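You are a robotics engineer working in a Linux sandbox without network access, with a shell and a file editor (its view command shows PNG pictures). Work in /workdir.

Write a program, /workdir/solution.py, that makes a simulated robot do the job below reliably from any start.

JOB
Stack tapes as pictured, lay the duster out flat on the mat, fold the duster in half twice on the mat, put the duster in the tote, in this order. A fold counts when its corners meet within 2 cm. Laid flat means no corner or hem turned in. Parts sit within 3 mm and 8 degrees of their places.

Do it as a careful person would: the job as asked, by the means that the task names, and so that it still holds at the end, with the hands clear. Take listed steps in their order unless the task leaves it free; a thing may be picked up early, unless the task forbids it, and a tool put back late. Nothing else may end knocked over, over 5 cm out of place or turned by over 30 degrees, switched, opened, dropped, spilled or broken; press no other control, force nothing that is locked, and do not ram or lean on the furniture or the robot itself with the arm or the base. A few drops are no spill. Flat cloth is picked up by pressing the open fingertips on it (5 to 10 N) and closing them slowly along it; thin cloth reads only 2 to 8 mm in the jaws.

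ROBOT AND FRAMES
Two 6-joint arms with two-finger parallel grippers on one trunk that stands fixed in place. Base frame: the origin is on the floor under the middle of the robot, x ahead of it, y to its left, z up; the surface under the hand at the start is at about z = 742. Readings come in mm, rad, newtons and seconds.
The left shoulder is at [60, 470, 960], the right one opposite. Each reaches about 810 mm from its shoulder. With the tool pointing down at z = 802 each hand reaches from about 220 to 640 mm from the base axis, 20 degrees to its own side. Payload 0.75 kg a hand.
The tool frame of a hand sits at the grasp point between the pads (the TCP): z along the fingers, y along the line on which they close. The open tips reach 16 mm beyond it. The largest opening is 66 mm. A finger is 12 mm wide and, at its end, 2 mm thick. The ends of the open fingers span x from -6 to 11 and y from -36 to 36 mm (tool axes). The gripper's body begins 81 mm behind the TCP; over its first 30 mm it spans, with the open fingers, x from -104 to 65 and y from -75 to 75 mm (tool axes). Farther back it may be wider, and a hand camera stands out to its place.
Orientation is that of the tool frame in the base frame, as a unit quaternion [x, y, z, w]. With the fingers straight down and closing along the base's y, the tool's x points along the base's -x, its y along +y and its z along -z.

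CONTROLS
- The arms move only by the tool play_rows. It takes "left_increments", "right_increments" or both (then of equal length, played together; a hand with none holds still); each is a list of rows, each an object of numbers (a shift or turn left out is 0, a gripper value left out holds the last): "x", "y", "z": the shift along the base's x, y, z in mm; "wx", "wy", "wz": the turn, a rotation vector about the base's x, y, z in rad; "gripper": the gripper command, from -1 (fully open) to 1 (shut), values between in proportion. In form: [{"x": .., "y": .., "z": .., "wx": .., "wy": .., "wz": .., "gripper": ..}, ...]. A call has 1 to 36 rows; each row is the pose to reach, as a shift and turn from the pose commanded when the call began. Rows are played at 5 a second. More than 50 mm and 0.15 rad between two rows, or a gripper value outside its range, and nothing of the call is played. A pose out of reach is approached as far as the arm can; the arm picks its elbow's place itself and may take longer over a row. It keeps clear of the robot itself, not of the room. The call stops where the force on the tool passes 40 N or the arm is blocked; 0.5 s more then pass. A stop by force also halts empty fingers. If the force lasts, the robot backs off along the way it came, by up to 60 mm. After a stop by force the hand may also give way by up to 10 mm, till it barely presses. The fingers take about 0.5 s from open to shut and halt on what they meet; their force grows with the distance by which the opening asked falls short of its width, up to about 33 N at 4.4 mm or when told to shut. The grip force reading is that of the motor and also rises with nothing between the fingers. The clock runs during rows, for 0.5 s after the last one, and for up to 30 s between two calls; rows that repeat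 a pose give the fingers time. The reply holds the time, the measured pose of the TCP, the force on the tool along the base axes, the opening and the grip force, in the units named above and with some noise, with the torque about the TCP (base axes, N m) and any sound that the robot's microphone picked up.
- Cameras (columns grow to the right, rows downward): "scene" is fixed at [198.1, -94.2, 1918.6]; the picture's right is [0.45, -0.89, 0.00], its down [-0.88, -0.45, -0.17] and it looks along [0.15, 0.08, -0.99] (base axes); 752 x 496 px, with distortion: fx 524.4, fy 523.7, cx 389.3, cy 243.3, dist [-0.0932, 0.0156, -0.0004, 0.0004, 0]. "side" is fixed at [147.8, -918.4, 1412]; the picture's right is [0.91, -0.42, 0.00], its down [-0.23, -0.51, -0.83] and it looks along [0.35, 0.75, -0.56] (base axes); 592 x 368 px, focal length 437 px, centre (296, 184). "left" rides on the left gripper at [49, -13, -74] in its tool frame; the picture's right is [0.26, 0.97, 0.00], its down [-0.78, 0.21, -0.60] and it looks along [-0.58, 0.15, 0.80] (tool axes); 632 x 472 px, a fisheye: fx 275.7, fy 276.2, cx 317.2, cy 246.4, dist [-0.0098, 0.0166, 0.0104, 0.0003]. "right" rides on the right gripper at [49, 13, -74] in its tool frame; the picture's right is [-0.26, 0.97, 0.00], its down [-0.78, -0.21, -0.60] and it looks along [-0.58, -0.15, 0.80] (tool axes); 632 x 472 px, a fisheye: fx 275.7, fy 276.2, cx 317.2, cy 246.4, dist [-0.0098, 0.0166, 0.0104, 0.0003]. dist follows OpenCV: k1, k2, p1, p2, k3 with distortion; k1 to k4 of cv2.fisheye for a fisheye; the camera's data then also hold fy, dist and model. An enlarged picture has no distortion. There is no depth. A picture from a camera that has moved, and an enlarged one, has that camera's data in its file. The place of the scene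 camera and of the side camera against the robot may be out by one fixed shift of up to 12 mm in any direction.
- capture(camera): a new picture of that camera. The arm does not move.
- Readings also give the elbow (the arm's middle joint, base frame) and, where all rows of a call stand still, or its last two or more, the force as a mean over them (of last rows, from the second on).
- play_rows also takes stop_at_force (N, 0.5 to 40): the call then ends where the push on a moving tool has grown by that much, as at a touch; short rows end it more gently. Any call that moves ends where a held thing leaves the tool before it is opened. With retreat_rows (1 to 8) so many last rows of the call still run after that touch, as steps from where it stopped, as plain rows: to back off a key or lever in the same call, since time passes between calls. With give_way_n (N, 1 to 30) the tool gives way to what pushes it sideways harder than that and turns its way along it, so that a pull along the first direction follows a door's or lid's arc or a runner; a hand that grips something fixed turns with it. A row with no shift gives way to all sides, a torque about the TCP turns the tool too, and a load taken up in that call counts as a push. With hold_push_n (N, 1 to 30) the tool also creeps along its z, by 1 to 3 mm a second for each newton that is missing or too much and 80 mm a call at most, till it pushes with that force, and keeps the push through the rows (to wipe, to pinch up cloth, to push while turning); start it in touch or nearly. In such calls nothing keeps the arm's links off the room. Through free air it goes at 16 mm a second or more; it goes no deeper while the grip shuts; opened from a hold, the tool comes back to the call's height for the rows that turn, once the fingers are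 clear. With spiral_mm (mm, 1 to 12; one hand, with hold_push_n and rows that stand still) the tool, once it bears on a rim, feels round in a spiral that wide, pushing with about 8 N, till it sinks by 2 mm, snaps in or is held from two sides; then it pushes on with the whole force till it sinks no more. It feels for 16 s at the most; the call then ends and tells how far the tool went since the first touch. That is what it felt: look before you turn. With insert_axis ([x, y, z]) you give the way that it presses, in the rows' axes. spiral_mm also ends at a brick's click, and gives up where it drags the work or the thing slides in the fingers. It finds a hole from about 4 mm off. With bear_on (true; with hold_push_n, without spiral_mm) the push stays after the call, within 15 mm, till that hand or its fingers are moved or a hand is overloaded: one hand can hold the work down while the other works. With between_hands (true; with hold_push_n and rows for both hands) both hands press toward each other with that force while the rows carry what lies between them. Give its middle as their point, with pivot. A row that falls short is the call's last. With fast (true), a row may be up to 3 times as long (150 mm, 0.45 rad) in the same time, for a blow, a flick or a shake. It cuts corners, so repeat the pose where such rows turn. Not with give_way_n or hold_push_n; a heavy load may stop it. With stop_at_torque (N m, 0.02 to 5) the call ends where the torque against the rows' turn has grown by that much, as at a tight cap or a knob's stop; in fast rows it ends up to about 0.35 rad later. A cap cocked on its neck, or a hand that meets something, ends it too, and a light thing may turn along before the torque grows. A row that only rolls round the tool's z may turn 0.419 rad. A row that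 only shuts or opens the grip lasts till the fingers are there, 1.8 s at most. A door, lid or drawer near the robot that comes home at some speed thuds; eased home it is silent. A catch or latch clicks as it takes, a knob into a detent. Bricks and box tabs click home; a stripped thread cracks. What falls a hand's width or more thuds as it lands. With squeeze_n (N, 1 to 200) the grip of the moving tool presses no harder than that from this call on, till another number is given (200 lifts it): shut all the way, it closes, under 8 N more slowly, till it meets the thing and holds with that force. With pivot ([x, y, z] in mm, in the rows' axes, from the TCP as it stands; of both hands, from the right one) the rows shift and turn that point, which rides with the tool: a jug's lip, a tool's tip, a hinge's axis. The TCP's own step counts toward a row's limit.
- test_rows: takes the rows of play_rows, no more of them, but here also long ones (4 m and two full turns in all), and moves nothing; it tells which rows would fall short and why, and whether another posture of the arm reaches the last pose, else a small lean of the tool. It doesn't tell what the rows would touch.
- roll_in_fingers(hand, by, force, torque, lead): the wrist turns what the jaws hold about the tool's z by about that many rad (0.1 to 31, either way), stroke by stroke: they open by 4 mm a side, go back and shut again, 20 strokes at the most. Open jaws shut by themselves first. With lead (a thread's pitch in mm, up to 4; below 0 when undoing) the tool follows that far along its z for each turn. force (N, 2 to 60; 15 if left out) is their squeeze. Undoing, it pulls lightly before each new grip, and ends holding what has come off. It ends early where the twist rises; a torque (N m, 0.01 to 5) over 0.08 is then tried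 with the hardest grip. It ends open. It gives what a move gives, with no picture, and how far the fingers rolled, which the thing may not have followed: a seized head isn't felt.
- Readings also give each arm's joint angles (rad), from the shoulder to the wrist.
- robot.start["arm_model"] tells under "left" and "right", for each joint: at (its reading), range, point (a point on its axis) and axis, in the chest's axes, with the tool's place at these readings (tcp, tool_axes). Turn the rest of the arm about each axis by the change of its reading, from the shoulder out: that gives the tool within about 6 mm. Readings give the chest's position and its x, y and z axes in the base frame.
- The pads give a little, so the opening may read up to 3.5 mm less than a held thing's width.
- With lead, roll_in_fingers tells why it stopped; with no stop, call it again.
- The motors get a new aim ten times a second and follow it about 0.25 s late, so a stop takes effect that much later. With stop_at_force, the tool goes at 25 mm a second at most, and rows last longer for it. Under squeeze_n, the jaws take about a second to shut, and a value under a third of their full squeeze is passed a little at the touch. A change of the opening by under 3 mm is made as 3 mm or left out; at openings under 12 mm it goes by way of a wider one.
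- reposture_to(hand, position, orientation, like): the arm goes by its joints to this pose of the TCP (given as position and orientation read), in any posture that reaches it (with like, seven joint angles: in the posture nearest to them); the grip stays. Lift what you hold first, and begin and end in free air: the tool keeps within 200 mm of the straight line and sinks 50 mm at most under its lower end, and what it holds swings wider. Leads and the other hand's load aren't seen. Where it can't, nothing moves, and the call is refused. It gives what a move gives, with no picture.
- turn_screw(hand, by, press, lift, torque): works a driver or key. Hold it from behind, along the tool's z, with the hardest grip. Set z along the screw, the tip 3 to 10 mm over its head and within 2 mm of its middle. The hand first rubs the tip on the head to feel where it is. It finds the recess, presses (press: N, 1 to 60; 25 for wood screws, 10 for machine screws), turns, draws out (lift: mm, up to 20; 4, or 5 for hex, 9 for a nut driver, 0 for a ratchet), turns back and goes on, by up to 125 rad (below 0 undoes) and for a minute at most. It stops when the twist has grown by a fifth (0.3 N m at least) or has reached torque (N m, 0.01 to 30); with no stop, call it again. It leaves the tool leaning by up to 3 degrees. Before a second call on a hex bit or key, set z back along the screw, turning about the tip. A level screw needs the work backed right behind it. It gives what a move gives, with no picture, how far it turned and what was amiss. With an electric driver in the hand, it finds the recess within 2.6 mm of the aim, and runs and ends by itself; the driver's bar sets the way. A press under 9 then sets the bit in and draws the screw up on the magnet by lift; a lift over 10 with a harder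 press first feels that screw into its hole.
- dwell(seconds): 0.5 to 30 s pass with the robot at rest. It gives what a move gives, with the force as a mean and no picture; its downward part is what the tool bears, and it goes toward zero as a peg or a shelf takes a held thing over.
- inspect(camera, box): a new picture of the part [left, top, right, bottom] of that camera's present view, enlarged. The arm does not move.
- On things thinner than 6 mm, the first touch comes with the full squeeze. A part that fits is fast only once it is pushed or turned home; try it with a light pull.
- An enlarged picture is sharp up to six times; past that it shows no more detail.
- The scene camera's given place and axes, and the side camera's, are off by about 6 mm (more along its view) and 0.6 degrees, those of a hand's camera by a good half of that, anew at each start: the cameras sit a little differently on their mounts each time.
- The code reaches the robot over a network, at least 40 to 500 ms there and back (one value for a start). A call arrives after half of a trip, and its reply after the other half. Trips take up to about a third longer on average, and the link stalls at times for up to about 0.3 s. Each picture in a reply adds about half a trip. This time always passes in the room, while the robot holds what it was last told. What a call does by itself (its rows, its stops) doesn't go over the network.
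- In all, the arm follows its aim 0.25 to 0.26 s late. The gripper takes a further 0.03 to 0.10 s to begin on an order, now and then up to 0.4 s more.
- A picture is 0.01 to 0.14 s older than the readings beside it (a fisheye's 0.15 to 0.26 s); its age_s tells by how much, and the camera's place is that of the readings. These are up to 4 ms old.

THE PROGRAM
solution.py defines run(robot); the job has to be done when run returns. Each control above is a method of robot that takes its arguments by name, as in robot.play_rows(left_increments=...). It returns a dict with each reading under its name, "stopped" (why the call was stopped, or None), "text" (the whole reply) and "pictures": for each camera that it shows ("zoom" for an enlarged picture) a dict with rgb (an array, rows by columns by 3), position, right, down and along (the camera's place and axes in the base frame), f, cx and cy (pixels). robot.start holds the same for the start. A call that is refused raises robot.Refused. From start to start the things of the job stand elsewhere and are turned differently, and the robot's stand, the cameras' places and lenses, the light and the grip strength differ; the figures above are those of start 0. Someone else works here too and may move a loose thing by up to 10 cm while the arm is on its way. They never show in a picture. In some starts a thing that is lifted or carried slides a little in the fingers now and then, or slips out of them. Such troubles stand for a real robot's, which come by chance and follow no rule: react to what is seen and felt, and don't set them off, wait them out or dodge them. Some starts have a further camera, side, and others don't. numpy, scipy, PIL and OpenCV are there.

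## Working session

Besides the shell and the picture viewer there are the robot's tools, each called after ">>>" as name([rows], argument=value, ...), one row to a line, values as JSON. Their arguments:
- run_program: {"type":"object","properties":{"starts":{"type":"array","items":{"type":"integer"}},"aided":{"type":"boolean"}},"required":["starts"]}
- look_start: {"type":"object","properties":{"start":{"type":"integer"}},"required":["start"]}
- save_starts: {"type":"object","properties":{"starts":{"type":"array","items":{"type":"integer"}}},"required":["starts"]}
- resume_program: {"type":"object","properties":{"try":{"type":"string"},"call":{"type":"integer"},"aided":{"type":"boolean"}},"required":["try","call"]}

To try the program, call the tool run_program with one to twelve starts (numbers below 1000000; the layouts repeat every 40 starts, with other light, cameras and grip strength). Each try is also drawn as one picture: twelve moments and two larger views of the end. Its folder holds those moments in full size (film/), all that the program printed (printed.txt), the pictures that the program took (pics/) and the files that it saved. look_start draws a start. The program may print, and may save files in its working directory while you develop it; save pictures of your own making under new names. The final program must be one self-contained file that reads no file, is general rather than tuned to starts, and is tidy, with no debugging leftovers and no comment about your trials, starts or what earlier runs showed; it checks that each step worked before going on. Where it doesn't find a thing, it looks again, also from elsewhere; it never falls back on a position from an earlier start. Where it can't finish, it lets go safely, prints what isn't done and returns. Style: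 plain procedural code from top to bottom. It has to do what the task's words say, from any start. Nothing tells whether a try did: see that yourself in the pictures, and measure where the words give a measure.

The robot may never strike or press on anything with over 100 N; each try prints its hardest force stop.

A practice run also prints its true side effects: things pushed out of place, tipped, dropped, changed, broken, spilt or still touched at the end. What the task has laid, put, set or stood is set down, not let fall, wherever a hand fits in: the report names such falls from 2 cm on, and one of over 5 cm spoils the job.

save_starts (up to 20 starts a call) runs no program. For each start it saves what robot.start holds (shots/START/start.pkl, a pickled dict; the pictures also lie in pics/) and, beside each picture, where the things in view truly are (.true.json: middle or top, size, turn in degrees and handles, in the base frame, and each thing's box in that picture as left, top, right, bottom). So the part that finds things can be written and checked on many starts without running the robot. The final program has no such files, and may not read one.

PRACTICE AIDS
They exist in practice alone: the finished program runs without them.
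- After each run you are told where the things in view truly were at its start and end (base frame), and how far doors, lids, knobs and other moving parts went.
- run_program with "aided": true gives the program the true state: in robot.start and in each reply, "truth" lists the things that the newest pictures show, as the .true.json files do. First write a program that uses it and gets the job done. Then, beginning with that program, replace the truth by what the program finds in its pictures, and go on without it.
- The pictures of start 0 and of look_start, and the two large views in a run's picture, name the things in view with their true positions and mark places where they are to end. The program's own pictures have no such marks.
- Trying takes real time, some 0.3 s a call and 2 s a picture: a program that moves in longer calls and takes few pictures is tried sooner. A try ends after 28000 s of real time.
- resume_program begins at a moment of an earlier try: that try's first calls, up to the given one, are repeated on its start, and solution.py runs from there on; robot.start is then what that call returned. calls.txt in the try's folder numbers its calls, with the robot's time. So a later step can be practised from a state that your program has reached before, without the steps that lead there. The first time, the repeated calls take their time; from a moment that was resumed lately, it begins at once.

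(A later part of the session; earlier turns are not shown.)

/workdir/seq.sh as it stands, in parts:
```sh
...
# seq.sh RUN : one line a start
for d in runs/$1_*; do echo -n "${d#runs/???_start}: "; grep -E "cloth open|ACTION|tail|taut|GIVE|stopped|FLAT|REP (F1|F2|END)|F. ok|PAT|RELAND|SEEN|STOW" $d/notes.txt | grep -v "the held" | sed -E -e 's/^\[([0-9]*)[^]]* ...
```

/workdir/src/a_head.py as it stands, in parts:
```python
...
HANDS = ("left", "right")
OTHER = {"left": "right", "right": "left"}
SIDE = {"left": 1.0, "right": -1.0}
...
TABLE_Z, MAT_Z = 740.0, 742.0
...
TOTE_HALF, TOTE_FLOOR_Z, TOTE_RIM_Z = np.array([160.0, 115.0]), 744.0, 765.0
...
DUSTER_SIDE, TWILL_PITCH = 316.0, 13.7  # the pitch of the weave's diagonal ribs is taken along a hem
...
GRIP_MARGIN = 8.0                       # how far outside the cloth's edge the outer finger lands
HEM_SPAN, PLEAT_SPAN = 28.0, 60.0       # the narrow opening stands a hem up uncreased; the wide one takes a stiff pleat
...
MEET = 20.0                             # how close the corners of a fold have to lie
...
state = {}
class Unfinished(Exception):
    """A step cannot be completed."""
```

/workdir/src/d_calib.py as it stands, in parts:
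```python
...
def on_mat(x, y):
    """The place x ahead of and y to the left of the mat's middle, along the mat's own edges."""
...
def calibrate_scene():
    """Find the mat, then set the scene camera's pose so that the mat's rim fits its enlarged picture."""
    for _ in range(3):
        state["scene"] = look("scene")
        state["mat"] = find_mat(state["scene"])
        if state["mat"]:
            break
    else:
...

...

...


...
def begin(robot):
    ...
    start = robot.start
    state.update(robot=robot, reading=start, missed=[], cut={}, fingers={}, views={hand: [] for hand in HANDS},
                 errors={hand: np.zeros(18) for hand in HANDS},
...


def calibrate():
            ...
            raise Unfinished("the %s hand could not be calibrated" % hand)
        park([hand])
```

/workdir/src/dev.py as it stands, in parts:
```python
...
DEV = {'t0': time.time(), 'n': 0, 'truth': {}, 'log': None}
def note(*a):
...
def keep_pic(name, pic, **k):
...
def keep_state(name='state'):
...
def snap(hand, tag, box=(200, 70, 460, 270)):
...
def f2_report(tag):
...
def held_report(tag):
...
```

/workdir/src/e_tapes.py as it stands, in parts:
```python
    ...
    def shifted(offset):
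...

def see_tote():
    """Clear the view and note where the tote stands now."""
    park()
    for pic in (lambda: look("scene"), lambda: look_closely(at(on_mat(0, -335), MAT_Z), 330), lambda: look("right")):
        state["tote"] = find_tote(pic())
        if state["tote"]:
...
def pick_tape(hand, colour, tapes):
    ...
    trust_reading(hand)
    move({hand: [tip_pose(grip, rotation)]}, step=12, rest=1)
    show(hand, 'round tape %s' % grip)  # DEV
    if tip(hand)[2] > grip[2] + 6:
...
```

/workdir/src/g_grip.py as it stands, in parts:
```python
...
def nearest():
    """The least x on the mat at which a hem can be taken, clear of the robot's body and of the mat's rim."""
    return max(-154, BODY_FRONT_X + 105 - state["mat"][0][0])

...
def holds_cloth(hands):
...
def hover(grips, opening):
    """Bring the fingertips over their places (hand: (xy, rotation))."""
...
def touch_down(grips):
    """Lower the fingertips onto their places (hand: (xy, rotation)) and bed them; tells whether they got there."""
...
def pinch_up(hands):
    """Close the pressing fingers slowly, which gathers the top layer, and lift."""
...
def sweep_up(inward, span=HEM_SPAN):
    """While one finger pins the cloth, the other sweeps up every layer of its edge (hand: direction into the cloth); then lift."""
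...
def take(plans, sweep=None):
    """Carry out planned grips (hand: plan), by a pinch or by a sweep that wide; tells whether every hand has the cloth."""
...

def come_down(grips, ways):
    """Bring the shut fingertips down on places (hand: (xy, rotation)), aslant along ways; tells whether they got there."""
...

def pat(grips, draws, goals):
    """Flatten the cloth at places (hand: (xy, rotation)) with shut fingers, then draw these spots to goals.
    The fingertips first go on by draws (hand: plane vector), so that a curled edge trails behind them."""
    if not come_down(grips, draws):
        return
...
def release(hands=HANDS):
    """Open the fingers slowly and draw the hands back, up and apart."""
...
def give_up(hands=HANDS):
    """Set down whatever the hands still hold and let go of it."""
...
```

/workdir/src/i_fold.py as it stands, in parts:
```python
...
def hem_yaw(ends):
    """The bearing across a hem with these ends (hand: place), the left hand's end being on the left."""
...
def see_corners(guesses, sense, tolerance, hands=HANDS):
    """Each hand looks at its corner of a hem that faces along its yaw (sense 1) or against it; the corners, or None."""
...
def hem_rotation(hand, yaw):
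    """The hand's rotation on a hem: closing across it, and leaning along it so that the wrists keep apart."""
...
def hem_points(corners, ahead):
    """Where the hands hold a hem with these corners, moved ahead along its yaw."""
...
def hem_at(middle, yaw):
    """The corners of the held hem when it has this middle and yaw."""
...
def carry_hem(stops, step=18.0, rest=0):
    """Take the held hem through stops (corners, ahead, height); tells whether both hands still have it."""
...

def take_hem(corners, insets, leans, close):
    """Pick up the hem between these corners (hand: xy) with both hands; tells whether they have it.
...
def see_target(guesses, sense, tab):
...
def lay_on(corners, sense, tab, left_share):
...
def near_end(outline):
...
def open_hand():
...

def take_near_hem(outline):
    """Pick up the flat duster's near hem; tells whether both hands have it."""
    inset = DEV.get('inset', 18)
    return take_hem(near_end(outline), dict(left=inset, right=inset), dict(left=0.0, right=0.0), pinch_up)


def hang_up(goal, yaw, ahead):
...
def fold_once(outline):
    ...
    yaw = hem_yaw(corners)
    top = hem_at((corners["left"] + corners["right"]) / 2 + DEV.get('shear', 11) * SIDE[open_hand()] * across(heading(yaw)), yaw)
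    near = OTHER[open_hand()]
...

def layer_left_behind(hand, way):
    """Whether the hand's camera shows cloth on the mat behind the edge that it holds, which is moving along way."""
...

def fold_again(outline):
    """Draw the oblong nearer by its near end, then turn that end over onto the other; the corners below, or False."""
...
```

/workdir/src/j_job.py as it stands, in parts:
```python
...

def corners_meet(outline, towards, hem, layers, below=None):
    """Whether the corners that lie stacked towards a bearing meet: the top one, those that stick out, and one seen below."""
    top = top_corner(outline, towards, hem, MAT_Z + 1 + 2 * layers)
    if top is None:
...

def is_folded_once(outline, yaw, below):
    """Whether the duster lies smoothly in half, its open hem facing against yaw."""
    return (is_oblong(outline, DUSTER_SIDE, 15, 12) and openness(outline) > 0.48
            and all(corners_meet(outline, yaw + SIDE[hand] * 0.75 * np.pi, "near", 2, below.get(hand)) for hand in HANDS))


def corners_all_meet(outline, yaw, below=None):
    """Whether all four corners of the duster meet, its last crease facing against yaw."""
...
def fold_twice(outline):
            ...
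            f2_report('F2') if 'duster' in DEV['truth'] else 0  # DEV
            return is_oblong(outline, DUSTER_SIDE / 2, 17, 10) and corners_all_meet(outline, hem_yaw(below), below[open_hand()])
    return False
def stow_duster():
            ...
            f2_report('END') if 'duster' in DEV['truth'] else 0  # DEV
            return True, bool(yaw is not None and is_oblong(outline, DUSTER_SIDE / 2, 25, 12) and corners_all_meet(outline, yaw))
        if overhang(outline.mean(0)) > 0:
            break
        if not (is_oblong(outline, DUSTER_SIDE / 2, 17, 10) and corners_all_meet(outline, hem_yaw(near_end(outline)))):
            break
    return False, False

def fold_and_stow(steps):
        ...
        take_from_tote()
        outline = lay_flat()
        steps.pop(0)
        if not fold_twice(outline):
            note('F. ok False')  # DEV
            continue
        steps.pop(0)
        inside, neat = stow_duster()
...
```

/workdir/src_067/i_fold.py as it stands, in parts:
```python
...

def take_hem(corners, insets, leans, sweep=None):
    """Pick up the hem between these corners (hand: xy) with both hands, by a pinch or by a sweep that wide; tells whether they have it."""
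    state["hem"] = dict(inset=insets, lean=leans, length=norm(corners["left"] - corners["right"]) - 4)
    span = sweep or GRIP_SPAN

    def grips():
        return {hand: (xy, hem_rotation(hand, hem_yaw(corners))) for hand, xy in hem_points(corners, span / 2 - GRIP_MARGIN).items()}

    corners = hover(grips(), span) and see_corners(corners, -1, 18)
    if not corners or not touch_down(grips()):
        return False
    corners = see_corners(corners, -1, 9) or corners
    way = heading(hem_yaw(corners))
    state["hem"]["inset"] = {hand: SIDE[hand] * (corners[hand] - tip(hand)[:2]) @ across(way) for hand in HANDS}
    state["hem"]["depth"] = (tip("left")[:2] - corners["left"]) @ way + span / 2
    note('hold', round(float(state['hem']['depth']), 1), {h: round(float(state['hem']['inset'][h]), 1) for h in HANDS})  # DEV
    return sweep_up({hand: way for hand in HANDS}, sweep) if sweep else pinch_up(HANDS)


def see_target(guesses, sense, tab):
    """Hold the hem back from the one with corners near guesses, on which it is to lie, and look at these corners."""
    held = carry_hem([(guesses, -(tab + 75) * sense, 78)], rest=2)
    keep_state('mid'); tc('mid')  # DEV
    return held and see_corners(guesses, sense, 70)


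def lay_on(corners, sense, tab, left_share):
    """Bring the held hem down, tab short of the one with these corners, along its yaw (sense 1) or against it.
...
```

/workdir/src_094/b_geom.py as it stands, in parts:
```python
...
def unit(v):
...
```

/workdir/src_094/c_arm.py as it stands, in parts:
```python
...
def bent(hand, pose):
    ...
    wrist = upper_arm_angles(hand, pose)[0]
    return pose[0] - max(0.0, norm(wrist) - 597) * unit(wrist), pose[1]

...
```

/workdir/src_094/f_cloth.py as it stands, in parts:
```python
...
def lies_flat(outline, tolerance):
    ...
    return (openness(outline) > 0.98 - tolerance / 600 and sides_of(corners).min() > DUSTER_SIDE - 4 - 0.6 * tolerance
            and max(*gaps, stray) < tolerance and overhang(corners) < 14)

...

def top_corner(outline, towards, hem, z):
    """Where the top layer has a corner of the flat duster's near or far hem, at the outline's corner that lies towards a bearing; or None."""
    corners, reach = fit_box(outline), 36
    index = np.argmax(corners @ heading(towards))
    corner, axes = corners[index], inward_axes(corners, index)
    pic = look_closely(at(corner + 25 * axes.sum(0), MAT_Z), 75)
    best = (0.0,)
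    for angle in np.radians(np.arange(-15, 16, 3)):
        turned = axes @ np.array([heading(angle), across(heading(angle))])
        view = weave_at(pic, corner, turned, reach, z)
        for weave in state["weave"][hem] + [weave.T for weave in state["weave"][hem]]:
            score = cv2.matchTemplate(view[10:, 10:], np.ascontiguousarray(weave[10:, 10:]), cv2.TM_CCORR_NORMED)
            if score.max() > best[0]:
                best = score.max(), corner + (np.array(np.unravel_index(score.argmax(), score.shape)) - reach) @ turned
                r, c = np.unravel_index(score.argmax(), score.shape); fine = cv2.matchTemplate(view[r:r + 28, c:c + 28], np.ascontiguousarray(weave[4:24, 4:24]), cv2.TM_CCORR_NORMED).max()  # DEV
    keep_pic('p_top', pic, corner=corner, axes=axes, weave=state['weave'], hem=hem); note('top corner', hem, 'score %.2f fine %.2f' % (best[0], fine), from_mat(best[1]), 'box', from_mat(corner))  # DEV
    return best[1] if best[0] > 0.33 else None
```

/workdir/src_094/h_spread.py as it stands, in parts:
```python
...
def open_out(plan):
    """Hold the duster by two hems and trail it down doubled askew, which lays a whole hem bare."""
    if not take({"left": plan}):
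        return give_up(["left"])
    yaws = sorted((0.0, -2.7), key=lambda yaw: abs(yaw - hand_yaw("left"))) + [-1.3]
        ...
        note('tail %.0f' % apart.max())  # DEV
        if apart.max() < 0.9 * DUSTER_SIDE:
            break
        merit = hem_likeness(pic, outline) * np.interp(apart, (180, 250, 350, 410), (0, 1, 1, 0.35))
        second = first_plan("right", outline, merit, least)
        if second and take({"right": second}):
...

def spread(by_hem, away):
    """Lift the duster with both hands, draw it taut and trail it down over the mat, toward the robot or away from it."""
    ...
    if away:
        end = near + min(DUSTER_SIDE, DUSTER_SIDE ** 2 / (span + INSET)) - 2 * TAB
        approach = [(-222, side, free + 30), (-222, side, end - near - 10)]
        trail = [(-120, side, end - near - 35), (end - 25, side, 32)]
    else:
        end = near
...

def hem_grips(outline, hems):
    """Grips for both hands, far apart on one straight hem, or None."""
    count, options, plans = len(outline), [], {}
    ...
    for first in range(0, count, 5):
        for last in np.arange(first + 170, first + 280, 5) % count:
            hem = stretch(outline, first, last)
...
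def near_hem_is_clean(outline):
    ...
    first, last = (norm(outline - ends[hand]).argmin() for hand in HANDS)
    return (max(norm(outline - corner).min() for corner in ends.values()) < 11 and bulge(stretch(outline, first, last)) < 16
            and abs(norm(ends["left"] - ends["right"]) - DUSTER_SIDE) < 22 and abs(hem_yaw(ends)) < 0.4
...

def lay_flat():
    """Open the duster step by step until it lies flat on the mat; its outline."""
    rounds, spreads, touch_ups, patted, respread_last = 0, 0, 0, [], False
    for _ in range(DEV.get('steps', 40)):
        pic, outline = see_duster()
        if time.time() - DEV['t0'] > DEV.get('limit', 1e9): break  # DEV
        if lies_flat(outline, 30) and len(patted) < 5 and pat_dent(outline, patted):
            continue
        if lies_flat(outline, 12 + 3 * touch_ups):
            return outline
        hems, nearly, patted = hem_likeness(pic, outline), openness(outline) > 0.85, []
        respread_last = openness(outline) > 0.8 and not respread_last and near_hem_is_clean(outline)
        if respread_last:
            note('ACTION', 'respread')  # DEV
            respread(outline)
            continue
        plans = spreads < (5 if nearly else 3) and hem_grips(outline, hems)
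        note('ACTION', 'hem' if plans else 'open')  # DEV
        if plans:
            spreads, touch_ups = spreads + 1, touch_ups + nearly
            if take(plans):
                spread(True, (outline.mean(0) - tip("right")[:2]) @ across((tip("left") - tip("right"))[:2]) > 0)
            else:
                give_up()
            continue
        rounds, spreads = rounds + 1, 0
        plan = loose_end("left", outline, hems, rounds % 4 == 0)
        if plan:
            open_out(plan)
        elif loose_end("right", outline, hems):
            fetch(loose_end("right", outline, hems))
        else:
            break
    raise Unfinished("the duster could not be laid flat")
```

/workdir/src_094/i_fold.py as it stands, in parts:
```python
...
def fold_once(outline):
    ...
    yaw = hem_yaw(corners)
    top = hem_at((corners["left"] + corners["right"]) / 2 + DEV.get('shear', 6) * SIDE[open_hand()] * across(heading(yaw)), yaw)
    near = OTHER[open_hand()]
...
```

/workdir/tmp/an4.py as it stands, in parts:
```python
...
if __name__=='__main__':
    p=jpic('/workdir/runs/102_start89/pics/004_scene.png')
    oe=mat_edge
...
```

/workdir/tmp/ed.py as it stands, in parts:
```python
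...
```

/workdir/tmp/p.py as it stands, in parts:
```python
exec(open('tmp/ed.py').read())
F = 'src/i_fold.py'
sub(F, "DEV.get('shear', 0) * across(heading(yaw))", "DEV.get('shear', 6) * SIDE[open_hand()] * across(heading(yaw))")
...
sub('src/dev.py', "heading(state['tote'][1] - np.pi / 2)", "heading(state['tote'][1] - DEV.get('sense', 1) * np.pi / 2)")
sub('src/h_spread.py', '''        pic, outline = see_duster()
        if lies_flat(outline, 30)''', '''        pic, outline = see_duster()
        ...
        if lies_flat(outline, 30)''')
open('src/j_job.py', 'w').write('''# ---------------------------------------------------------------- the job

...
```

```bash
cd /workdir; grep -E "REP (held|drawn|low) from|behind" runs/094*/notes.txt runs/102*/notes.txt | sed -E 's/runs\///; s/\/notes.txt:\[[^]]*\]( REP)?//; s/from tip \[\[[^]]*\], \[[^]]*\], //; s/_start/_/' | cut -c1-100
```

```text
094_42 held [0, 16, 9], [-6, 21, -4]] span 135 [1.9, 3.3]
094_42 behind 0.00
094_42 drawn [3, 16, 8], [-4, 21, -3]] span 132 [1.9, 3.3]
094_42 low [3, 16, 9], [-5, 21, -2]] span 131 [1.9, 3.3]
094_46 held [-2, 5, 8], [0, 13, -4]] span 137 [1.8, 1.8]
094_46 behind 0.00
094_46 drawn [1, 5, 8], [0, 12, -3]] span 137 [1.8, 1.8]
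094_46 low [0, 5, 9], [1, 12, -4]] span 133 [1.8, 1.8]
094_50 held [-2, 7, 12], [0, 17, 1]] span 120 [2.4, 1.8]
094_50 behind 0.00
094_50 drawn [1, 6, 12], [1, 17, 1]] span 124 [2.4, 1.8]
094_50 low [1, 7, 13], [1, 16, 2]] span 123 [2.6, 1.8]
094_54 held [-1, 6, 9], [0, 15, -2]] span 131 [2.3, 2.2]
094_54 behind 0.00
094_54 drawn [1, 6, 9], [1, 15, -2]] span 134 [2.3, 2.2]
094_54 low [1, 7, 9], [1, 15, -2]] span 130 [2.5, 2.3]
094_56 held [-3, 3, 7], [-2, 13, -2]] span 131 [2.6, 2.2]
094_56 behind 0.00
094_56 drawn [0, 3, 6], [-1, 12, -3]] span 131 [2.2, 2.2]
094_56 low [0, 3, 7], [0, 12, -2]] span 130 [2.6, 2.2]
094_57 held [-2, 10, 7], [-19, 6, -36]] span 130 [1.9, 3.2]
094_57 behind 0.49
094_57 held [-1, 8, -10], [-7, -24, -33]] span 122 [1.9, 2.6]
094_57 behind 0.59
094_57 held [1, 17, -12], [-6, -11, -38]] span 114 [1.6, 2.6]
094_57 behind 0.28
094_57 drawn [-2, 15, -12], [-20, -113, -100]] span 108 [1.6, 2.6]
094_57 low [-9, 12, 2], [-119, -95, 1]] span 111 [1.6, 2.6]
102_81 held [0, 16, -1], [-18, 13, -30]] span 126 [1.9, 1.9]
102_81 behind 0.57
102_81 held [-2, 11, 11], [-19, -13, -33]] span 125 [2.2, 1.9]
102_81 behind 0.37
102_83 held [-1, 13, 3], [-13, 6, -31]] span 129 [1.7, 1.9]
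102_83 behind 0.15
102_83 held [-3, 14, 10], [-3, 9, 7]] span 128 [2.9, 1.9]
102_83 behind 0.00
102_83 drawn [2, 13, 11], [-1, 9, 8]] span 128 [2.9, 1.9]
102_83 low [2, 14, 9], [0, 7, 5]] span 128 [3.4, 1.9]
102_84 held [0, 10, 6], [-17, 8, -27]] span 118 [2.7, 0.8]
102_84 behind 0.02
102_84 drawn [1, 10, 5], [-54, -86, -75]] span 114 [2.7, 0.8]
102_84 low [1, 10, 6], [-104, -105, -4]] span 115 [2.7, 0.8]
102_85 held [9, -9, -19], [2, 15, -3]] span 136 [2.3, 0.9]
102_85 behind 0.00
102_85 drawn [53, -74, -88], [0, 15, -3]] span 134 [2.3, 0.9]
102_85 low [-115, -108, -13], [0, 15, -3]] span 133 [2.5, 0.9]
102_86 held [1, 11, -4], [1, 13, -1]] span 121 [2.3, 2.3]
102_86 behind 0.00
102_86 drawn [0, 11, -4], [0, 13, -1]] span 121 [2.3, 2.3]
102_86 low [6, 10, -11], [0, 13, -2]] span 121 [2.0, 2.3]
102_87 held [-3, 12, 9], [-22, -2, -30]] span 120 [2.7, 1.6]
102_87 behind 0.01
102_87 drawn [0, 12, 9], [-35, -122, -112]] span 116 [2.7, 1.6]
102_87 low [0, 12, 9], [-108, -111, -2]] span 114 [3.1, 1.6]
102_88 held [3, 18, -4], [-1, 6, 2]] span 116 [2.6, 2.2]
102_88 behind 0.00
102_88 drawn [65, -63, -74], [0, 5, 2]] span 116 [2.4, 2.2]
102_88 low [-78, -112, -10], [0, 6, 2]] span 116 [2.4, 2.2]
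102_93 held [-1, 9, 6], [-20, 3, -34]] span 124 [2.0, 1.9]
102_93 behind 0.09
102_93 drawn [-1, 9, 5], [-29, -118, -105]] span 117 [2.0, 1.9]
102_93 low [0, 10, 5], [-123, -120, -1]] span 115 [2.0, 1.9]
```

```bash
cd /workdir; grep -E "top corner|REP (F1|F2|END)|folded\?" runs/102*/notes.txt | sed -E 's/runs\/102_start//; s/\/notes.txt:\[[^]]*\]( REP)?//; s/ at \[.*//; s/\[[^]]*\] box.*//' | cut -c1-100
```

```text
81 F1 2-1 [ 7. -5.] z [0. 4.] 3-4 [8. 1.] z [5. 7.] pairs 10 9
81 folded? open 0.501 sides [320.  154.6 317.2 163.4] stray 9.8
81 top corner near score 0.64 fine 0.78 
81 top corner near score 0.70 fine 0.87 
81 folded? open 0.490 sides [302.5 158.9 318.8 160.8] stray 9.9
81 top corner near score 0.42 fine 0.39 
81 top corner near score 0.77 fine 0.67 
81 folded? open 0.480 sides [297.8 159.6 314.7 158.5] stray 12.6
83 F1 2-1 [10. -7.] z [10. 15.] 3-4 [11.  3.] z [1. 8.] pairs 13 13
83 folded? open 0.504 sides [153.2 314.4 162.  328.5] stray 8.2
83 F1 2-1 [10. -3.] z [ 4. 13.] 3-4 [12.  0.] z [10.  6.] pairs 14 13
83 folded? open 0.506 sides [160.8 314.5 157.4 325.8] stray 8.4
83 top corner near score 0.71 fine 0.64 
83 top corner near score 0.53 fine 0.47 
83 folded? open 0.494 sides [159.  304.5 158.4 323.8] stray 9.8
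83 top corner near score 0.62 fine 0.65 
83 top corner near score 0.45 fine 0.49 
83 F2 (  7  -5  1) ( 15   6  0) ( 11   2  3) z1 1 all 17
83 folded? open 0.263 sides [156.4 167.1 165.3 162.1] stray 8.9
83 top corner far score 0.66 fine 0.62 
83 END (  1  -3  7) ( 14  -0  6) (  4  -1 10) z1 7 all 14
83 folded? open 0.232 sides [163.7 149.9 151.6 146.3] stray 15.2
83 top corner far score 0.74 fine 0.81 
84 F1 2-1 [13. -6.] z [0. 7.] 3-4 [14. -4.] z [ 1. 20.] pairs 16 24
84 folded? open 0.502 sides [323.4 156.9 316.  160.8] stray 9.2
84 top corner near score 0.64 fine 0.22 
84 top corner near score 0.73 fine 0.69 
84 F2 (  6  -0  2) ( 10   3  2) (-92 -131  9) z1 0 all 168
84 folded? open 0.251 sides [156.3 158.8 165.8 158.3] stray 15.4
84 top corner far score 0.23 fine 0.22 
85 F1 2-1 [ 6. -5.] z [11. 15.] 3-4 [ 22. -19.] z [0. 2.] pairs 9 29
85 folded? open 0.504 sides [322.  157.4 317.8 158.5] stray 4.2
85 top corner near score 0.34 fine 0.30 
85 top corner near score 0.51 fine 0.60 
85 F2 (  7  -7  9) (-131 -119  2) (  8 -15 12) z1 7 all 178
85 folded? open 0.247 sides [152.7 166.2 150.9 158.2] stray 6.6
85 top corner far score 0.73 fine 0.74 
86 F1 2-1 [ -5. -13.] z [2. 2.] 3-4 [11.  1.] z [0. 6.] pairs 14 12
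86 folded? open 0.506 sides [155.3 320.8 163.4 319.1] stray 5.6
86 top corner near score 0.63 fine 0.39 
86 top corner near score 0.47 fine 0.69 
86 F2 ( -1 -15  1) ( -3   2  9) ( -1  -0 15) z1 1 all 21
86 folded? open 0.252 sides [165.4 172.9 159.2 143.1] stray 6.2
87 F1 2-1 [ 7. -1.] z [ 7. 12.] 3-4 [11. -0.] z [0. 8.] pairs 8 13
87 folded? open 0.496 sides [323.3 155.5 316.7 158.1] stray 8.4
87 top corner near score 0.80 fine 0.61 
87 top corner near score 0.61 fine 0.54 
87 F2 (  5   2  2) (  6  10  7) (-99 -140 10) z1 0 all 183
87 folded? open 0.257 sides [150.5 174.  165.1 159.6] stray 13.3
88 F1 2-1 [ 7. -6.] z [ 0. 13.] 3-4 [13.  7.] z [0. 5.] pairs 16 16
88 folded? open 0.494 sides [324.3 161.3 313.9 150.8] stray 8.3
88 top corner near score 0.44 fine 0.41 
88 top corner near score 0.79 fine 0.63 
88 F2 (  5  -6  6) (-69 -137  2) (  7 -13 13) z1 0 all 153
88 folded? open 0.250 sides [148.7 156.2 171.1 161.1] stray 6.4
93 F1 2-1 [10. -5.] z [ 0. 12.] 3-4 [ 8. -1.] z [ 0. 14.] pairs 16 16
93 folded? open 0.500 sides [320.6 160.3 315.9 155.9] stray 6.9
93 top corner near score 0.59 fine 0.61 
93 top corner near score 0.73 fine 0.63 
93 F2 (  4  -4  9) (-28 -10 27) (-126 -149 13) z1 1 all 195
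93 folded? open 0.221 sides [135.6 156.  143.5 162.7] stray 4.2
```

```bash
cd /workdir; cp -r src src_102; grep -h "cloth open" runs/102_start8[13]/notes.txt | cut -c1-90 | sed -n '4,12p'; grep -n "shear\|'tab'" src_094/i_fold.py | cut -c1-200
cat > tmp/e1.py <<'EOF'
exec(open('tmp/ed.py').read())
# reach
sub('src/c_arm.py', 'norm(wrist) - 597', 'norm(wrist) - 590')
# frame
sub('src/d_calib.py', '''        park([hand])
''', '''        park([hand])
    shift = at(np.mean([state["errors"][hand][9:11] for hand in HANDS], axis=0), 0)      # how far the scene camera's place is out
    note('frame shift', shift)  # DEV
    state["mat"] = state["mat"][0] - shift[:2], state["mat"][1]
    state["scene"]["pose"] = state["scene_pose"] = state["scene_pose"][0] - shift, state["scene_pose"][1]
    for hand in HANDS:
        state["errors"][hand][9:12] -= shift
''')
sub('src/g_grip.py', 'BODY_FRONT_X + 105', 'BODY_FRONT_X + 100')
sub('src/e_tapes.py', '''    move({hand: [tip_pose(grip, rotation)]}, step=12, rest=1)
''', '''    move({hand: [tip_pose(grip, rotation)]}, step=12, rest=1, stop_at_force=20)
''')
# weave tip
cut('src/f_cloth.py', 'top_corner', '''def top_corner(outline, towards, hem, z):
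    """Where the top layer has a corner of the flat duster's near or far hem, at the outline's corner that lies towards a bearing.

    None if there is no such corner or its tip is turned in."""
    corners, reach = fit_box(outline), 36
    index = np.argmax(corners @ heading(towards))
    corner, axes = corners[index], inward_axes(corners, index)
    pic = look_closely(at(corner + 25 * axes.sum(0), MAT_Z), 75)
    matches = []
    for angle in np.radians(np.arange(-15, 16, 3)):
        turned = axes @ np.array([heading(angle), across(heading(angle))])
        view = weave_at(pic, corner, turned, reach, z)
        for weave in state["weave"][hem] + [weave.T.copy() for weave in state["weave"][hem]]:
            score = cv2.matchTemplate(view[10:, 10:], weave[10:, 10:], cv2.TM_CCORR_NORMED)
            row, column = np.unravel_index(score.argmax(), score.shape)
            tip_score = cv2.matchTemplate(view[row:row + 28, column:column + 28], weave[4:24, 4:24], cv2.TM_CCORR_NORMED)
            matches.append((score.max(), tip_score.max(), corner + np.array([row - reach, column - reach]) @ turned))
    score, tip_score, place = max(matches, key=lambda match: match[0])
    keep_pic('p_top', pic, corner=corner, axes=axes, weave=state['weave'], hem=hem); note('top corner', hem, 'score %.2f fine %.2f' % (score, tip_score), from_mat(place), 'box', from_mat(corner))  # DEV
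    return place if score > 0.36 and tip_score > 0.3 else None
''')
sub('src/f_cloth.py', 'overhang(corners) < 14)', 'overhang(corners) < tolerance + 2)')
# pats on a stack
cut('src/g_grip.py', 'come_down', '''def come_down(grips, ways, level):
    """Bring the shut fingertips down on places (hand: (xy, rotation)) at this level, aslant along ways; tells whether they got there."""
    for height, lead in ((50, 7), (24, 7), (13, 7), (2, 0)):
        over = {hand: (xy - lead * unit(ways[hand]), rotation) for hand, (xy, rotation) in grips.items()}
        if not (hover(over, 0) if height == 50 else move({hand: [tip_pose(at(xy, level + height), rotation)] for hand, (xy, rotation) in over.items()}, 8)):
            return False
        for hand in grips:
            trust_reading(hand, height > 20)
    return True
''')
sub('src/g_grip.py', 'def pat(grips, draws, goals):', 'def pat(grips, draws, goals, level=MAT_Z):')
sub('src/g_grip.py', 'come_down(grips, draws)', 'come_down(grips, draws, level)')
# spreading
sub('src/h_spread.py', '''        end = near
        approach = [(205, side, free + 30), (195, side, free + 8)]
        trail = [(85, side, free - 25), (end + 25, side, 32)]
''', '''        end, far = near, farthest(side, span, free + 30)
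        approach = [(far, side, free + 30), (far - 10, side, free + 8)]
        trail = [(far - 120, side, free - 25), (end + 25, side, 32)]
''')
sub('src/h_spread.py', '''def spread(by_hem, away):''', '''def farthest(y, span, height):
    """How far ahead on the mat both hands get, span apart about y; no farther than it takes to trail the duster down."""
    for x in range(205, 100, -10):
        points = {hand: at(on_mat(x, y + SIDE[hand] * span / 2), MAT_Z + height) for hand in HANDS}
        if all(in_reach(hand, reaching(hand, point), 4) for hand, point in points.items()):
            break
    return x


def spread(by_hem, away):''')
sub('src/h_spread.py', '''def hem_grips(outline, hems):
    """Grips for both hands, far apart on one straight hem, or None."""''', '''def hem_grips(outline, hems, least):
    """Grips for both hands on one straight hem, least mm or more apart along it; or None."""''')
sub('src/h_spread.py', 'np.arange(first + 170, first + 280, 5)', 'np.arange(first + least, first + 280, 5)')
sub('src/h_spread.py', '''which lays a whole hem bare."""
    if not take({"left": plan}):''', '''which lays a whole hem bare."""
    state["bunched"] = False
    if not take({"left": plan}):''')
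sub('src/h_spread.py', '''        if apart.max() < 0.9 * DUSTER_SIDE:
            break
''', '''        if apart.max() < 0.9 * DUSTER_SIDE:
            state["bunched"] = True
            break
''')
sub('src/h_spread.py', 'for corner in ends.values()) < 11 and', 'for corner in ends.values()) < 20 and')
cut('src/h_spread.py', 'lay_flat', '''def lay_flat():
    """Open the duster step by step until it lies flat on the mat; its outline."""
    rounds, spreads, touch_ups, patted, respread_last = 0, 0, 0, [], False
    for _ in range(DEV.get('steps', 40)):
        pic, outline = see_duster()
        if time.time() - DEV['t0'] > DEV.get('limit', 1e9): break  # DEV
        slack = min(2.5 * touch_ups, 10)
        if lies_flat(outline, 9 + slack):
            return outline
        if lies_flat(outline, 30) and len(patted) < 5 and pat_dent(outline, patted):
            continue
        if lies_flat(outline, 12 + slack):
            return outline
        hems, nearly, patted = hem_likeness(pic, outline), openness(outline) > 0.85, []
        respread_last = openness(outline) > 0.8 and not respread_last and near_hem_is_clean(outline)
        if respread_last:
            note('ACTION', 'respread')  # DEV
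            touch_ups += nearly
            respread(outline)
            continue
        plans = spreads < (5 if nearly else 3) and (nearly and hem_grips(outline, hems, 215) or hem_grips(outline, hems, 170))
        note('ACTION', 'hem' if plans else 'open')  # DEV
        if plans:
            spreads, touch_ups = spreads + 1, touch_ups + nearly
            if take(plans):
                spread(True, (outline.mean(0) - tip("right")[:2]) @ across((tip("left") - tip("right"))[:2]) > 0)
            else:
                give_up()
            continue
        rounds, spreads = rounds + 1, 0
        plan = loose_end("left", outline, hems, state["bunched"] or rounds % 4 == 0)
        if plan:
            open_out(plan)
        elif loose_end("right", outline, hems):
            fetch(loose_end("right", outline, hems))
        else:
            break
    raise Unfinished("the duster could not be laid flat")
''')
sub('src/d_calib.py', 'missed=[], cut={},', 'missed=[], bunched=False, cut={},')
# folding
cut('src/i_fold.py', 'take_hem', '''def take_hem(corners, insets, leans, sweep=None):
    """Pick up the hem between these corners (hand: xy), by a pinch or by a sweep that wide; tells whether both hands have it."""
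    hem = state["hem"] = dict(inset=dict(insets), lean=leans, reach={})
    empty, opening = HANDS, sweep or HEM_SPAN

    def grips():
        return {hand: (hem_points(corners, opening / 2 - GRIP_MARGIN)[hand], hem_rotation(hand, hem_yaw(corners))) for hand in empty}

    for _ in range(3):
        corners = hover(grips(), opening) and see_corners(corners, -1, 25, empty)
        if not corners or not touch_down(grips()):
            return False
        corners = see_corners(corners, -1, 7, empty) or corners
        way = heading(hem_yaw(corners))
        hem.setdefault("span", norm(tip("left") - tip("right")))
        for hand in empty:
            hem["inset"][hand] = SIDE[hand] * (corners[hand] - tip(hand)[:2]) @ across(way)
            hem["reach"][hand] = (tip(hand)[:2] - corners[hand]) @ way + opening / 2
        note('hold', {k: {h: round(float(state['hem'][k][h]), 1) for h in HANDS} for k in ('reach', 'inset')}, round(state['hem']['span']))  # DEV
        if sweep_up({hand: way for hand in empty}, sweep) if sweep else pinch_up(empty):
            hem["length"] = hem["span"] + sum(hem["inset"].values())
            return holds_cloth(HANDS)
        empty = [hand for hand in HANDS if not holds_cloth([hand])]
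        if len(empty) == 1:
            move({OTHER[empty[0]]: [shifted(OTHER[empty[0]], 0, 12)]}, 12)
    return False
''')
cut('src/i_fold.py', 'take_near_hem', '''def take_near_hem(outline):
    """Pick up the flat duster's near hem, past what is turned in at its corners; tells whether both hands have it."""
    ends = near_end(outline)
    insets = {hand: max(18, 1.4 * norm(outline - ends[hand]).min() + 10) for hand in HANDS}
    return take_hem(ends, insets, dict(left=0.0, right=0.0))
''')
cut('src/i_fold.py', 'layer_left_behind', '''def layer_left_behind(hand, corner, way):
    """Whether the hand's camera still shows cloth on the mat at the corner that it has lifted along way."""
    pic = look(hand)
    colours, _ = plan_view(pic, corner + 14 * (way - SIDE[hand] * across(way)), 8, MAT_Z + 2, 1.0)
    keep_pic('p_behind', pic, tip=tip(hand), way=way, corner=corner); note('behind %.2f' % (yellowness(colours) > 0.3).mean(), grip_width(hand))  # DEV
    return (yellowness(colours) > 0.3).mean() > 0.3
''')
cut('src/i_fold.py', 'fold_again', '''def fold_again(outline, sweep):
    """Sweep up the oblong's near end and draw it nearer, then turn that end over onto the other; the corners below, or None."""
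    first, second, ends = open_hand(), OTHER[open_hand()], near_end(outline)
    if not take_hem(ends, {first: 12, second: 8}, {first: 0.39, second: 0.47}, sweep):
        return give_up()
    keep_state('held'); held_report('held %d' % sweep); snap(first, 'held', (170, 90, 490, 330))  # DEV
    start = (ends["left"] + ends["right"]) / 2
    yaw = bearing(fit_box(outline).mean(0) - start)
    if not carry_hem([(hem_at(start, yaw), 36, 45)], rest=1) or layer_left_behind(first, ends[first], heading(yaw)) or grip_width(first) < 1.3:
        carry_hem([(hem_at(start, yaw), 10, 14)], rest=1)
        return give_up()
    tab = 0.6 * state["hem"]["reach"][first] + DEV.get('tab', 5)
    guesses = draw_nearer(start, yaw)
    corners = guesses and see_target(guesses, 1, tab)
    aside = DEV.get('aside', 4) * SIDE[first] * across(heading(yaw))
    if not corners or not lay_on({hand: corners[hand] + aside for hand in HANDS}, 1, tab, float(first == "left")):
        return give_up()
    held_report('low'); f2_report('low'); snap(first, 'low', (170, 90, 490, 330))  # DEV
    release()
    return corners
''')
sub('src/i_fold.py', "DEV.get('shear', 11)", "DEV.get('shear', 6)")
# job
cut('src/j_job.py', 'corners_meet', '''def stacked_corners(outline, towards, hem, z):
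    """The corners that lie stacked towards a bearing: the top one, then those that stick out; or None."""
    top = top_corner(outline, towards, hem, z)
    if top is None:
        note('SEEN no top')  # DEV
        return None
    return np.array([top] + [outline[(outline @ heading(towards + aside)).argmax()] for aside in (-0.4, 0.4)])


def corners_meet(points, below=None):
    """Whether stacked corners meet each other, and a corner that was seen below them."""
    if points is None:
        return False
    note('SEEN spread %.0f' % norm(points[:, None] - points).max(), 'below', below is not None and norm(points - below).round())  # DEV
    return norm(points[:, None] - points).max() < MEET and (below is None or norm(points - below).max() < MEET + 3)
''')
cut('src/j_job.py', 'is_folded_once', '''def is_folded_once(outline, yaw, below):
    """Whether the duster lies smoothly in half, its open hem facing against yaw."""
    return (is_oblong(outline, DUSTER_SIDE, 19, 16) and openness(outline) > 0.475
            and all(corners_meet(stacked_corners(outline, yaw + SIDE[hand] * 0.75 * np.pi, "near", MAT_Z + 5), below.get(hand)) for hand in HANDS))
''')
cut('src/j_job.py', 'corners_all_meet', '''def square_up(outline, yaw, level, below=None):
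    """Tells whether the four corners meet, the last crease facing against yaw; a top one that lies short is first slid out."""
    for slides_left in (2, 1, 0):
        points = stacked_corners(outline, yaw + SIDE[open_hand()] * np.pi / 4, "far", level + 9)
        if points is None or not is_oblong(outline, DUSTER_SIDE / 2, 28, 16):
            return False
        short = points[1:].mean(0) - points[0]
        if not slides_left or norm(short) < 10:
            break
        corners_meet(points, below)  # DEV
        place = points[0] - 17 * (heading(yaw) + SIDE[open_hand()] * across(heading(yaw)))
        hand = "left" if place[1] > 0 else "right"
        rotation = reaching(hand, at(place, level - 10), state["tote"][1] if level > MAT_Z else None)[1]
        travel = short - 2 * unit(short)
        note('NUDGE', travel @ np.array([heading(yaw), SIDE[open_hand()] * across(heading(yaw))]).T)  # DEV
        pat({hand: (place, rotation)}, {hand: travel}, {hand: place + travel}, level + 5)
        outline = see_duster()[1]
        f2_report('NUD') if 'duster' in DEV['truth'] else 0  # DEV
    return corners_meet(points, below)
''')
sub('src/j_job.py', '''    for _ in range(3):
        if not is_folded_once(outline, yaw, below):
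            break
        below, outline = fold_again(outline) or {}, see_duster()[1]
''', '''    for sweep in DEV.get('sweeps', (40, 46, 52)):
        if not is_folded_once(outline, yaw, below):
            break
        below, outline = fold_again(outline, sweep) or {}, see_duster()[1]
''')
sub('src/j_job.py', '''return is_oblong(outline, DUSTER_SIDE / 2, 17, 10) and corners_all_meet(outline, hem_yaw(below), below[open_hand()])''',
 '''return square_up(outline, hem_yaw(below), MAT_Z, below[open_hand()])''')
sub('src/j_job.py', '''bool(yaw is not None and is_oblong(outline, DUSTER_SIDE / 2, 25, 12) and corners_all_meet(outline, yaw))''', '''yaw is not None and square_up(outline, yaw, TOTE_FLOOR_Z)''')
sub('src/j_job.py', '''        if overhang(outline.mean(0)) > 0:
            break
        if not (is_oblong(outline, DUSTER_SIDE / 2, 17, 10) and corners_all_meet(outline, hem_yaw(near_end(outline)))):
            break
''', '''        if overhang(outline.mean(0)) > 0 or not square_up(outline, hem_yaw(near_end(outline)), MAT_Z):
            break
''')
sub('src/j_job.py', '''    see_tote()
    outline = see_duster()[1]
    for _ in range(3):
        yaw = put_in_tote(outline)
''', '''    see_tote()
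    for _ in range(3):
        yaw = put_in_tote(see_duster()[1])
''')
sub('src/j_job.py', '''            note('F. ok False')  # DEV
''', '''            note('F. ok False')  # DEV
            state["bunched"] = True
''')
EOF
python3 tmp/e1.py
cat > full.py <<'EOF'
real_run = run
@guarded
def run(robot):
    DEV['limit'] = 2000; DEV['limit2'] = 1800
    k = int(round(robot.start['left_position'][0] * 10)) % 2
    DEV['sweeps'] = [(37, 44, 52), (45, 52, 52)][k]
    real_run(robot)
EOF
./mk.sh full.py; python3 chk.py 1
```

```text
[253 390s 937r] cloth open 0.71 0.7 [[-165, 83, 743], [50, -136, 743], [-25, 92, 744], [54
[280 452s 1172r] cloth open 0.98 0.97 [[-152, -139, 743], [164, -130, 743], [149, 183, 743
[313 504s 1348r] cloth open 0.42 0.43 [[-196, -43, 741], [43, -82, 743], [-65, 207, 743], 
[315 504s 1351r] cloth open 0.42 0.43 [[-196, -43, 741], [43, -82, 743], [-65, 207, 743], 
[343 564s 1557r] cloth open 0.83 0.82 [[-124, 117, 743], [-153, -106, 743], [162, -111, 74
[373 630s 1736r] cloth open 0.84 0.84 [[125, 163, 744], [-164, 137, 747], [-120, -163, 743
[400 689s 1879r] cloth open 0.99 0.98 [[153, 175, 743], [-158, 171, 743], [-156, -144, 746
[438 746s 2057r] cloth open 0.50 0.51 [[-166, 10, 748], [-160, 4, 750], [98, -168, 747], [
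[478 800s 2243r] cloth open 0.49 0.5 [[-135, 29, 744], [-157, 3, 746], [97, -168, 748], [8
200:    top = hem_at((corners["left"] + corners["right"]) / 2 + DEV.get('shear', 6) * SIDE[open_hand()] * across(heading(yaw)), yaw)
249:    tab = state["hem"]["reach"][first] + DEV.get('tab', -1)
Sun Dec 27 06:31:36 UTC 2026
unused local in Spy {'__getattr__', '__init__'}
unused {'TABLE_Z', 'log_pinch', 'sys', 'cal_report', 'load_state', 'short_end', 'named_corners', 'variant', 'pairs', 'os', 'zoom_corners', 'probe'}
```

```bash
cd /workdir; cat > tmp/e2.py <<'EOF'
exec(open('tmp/ed.py').read())
sub('src/i_fold.py', '''    if not carry_hem([(hem_at(start, yaw), 36, 45)], rest=1) or layer_left_behind(first, ends[first], heading(yaw)) or grip_width(first) < 1.3:
        carry_hem([(hem_at(start, yaw), 10, 14)], rest=1)
        return give_up()
    tab = 0.6 * state["hem"]["reach"][first] + DEV.get('tab', 5)
''', '''    reach = state["hem"]["reach"][first]
    if not carry_hem([(hem_at(start, yaw), reach + 14, 45)], rest=1) or layer_left_behind(first, ends[first], heading(yaw)) or grip_width(first) < 1.3:
        carry_hem([(hem_at(start, yaw), reach - 12, 14)], rest=1)
        return give_up()
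    tab = 0.6 * reach + DEV.get('tab', 5)
''')
sub('src/i_fold.py', 'corner + 14 * (way - SIDE[hand] * across(way))', 'corner + 16 * (way - SIDE[hand] * across(way))')
EOF
python3 tmp/e2.py; ./mk.sh full.py; python3 chk.py 1 | head -1; sed -i 's/REP (F1|F2|END)|/REP (F1|F2|END|NUD)|/; s/REP (F2|END)\./REP (F2|END|NUD)./' seq.sh; cat seq.sh | grep -c NUD
```

```text
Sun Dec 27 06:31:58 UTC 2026
unused local in Spy {'__init__', '__getattr__'}
1
```

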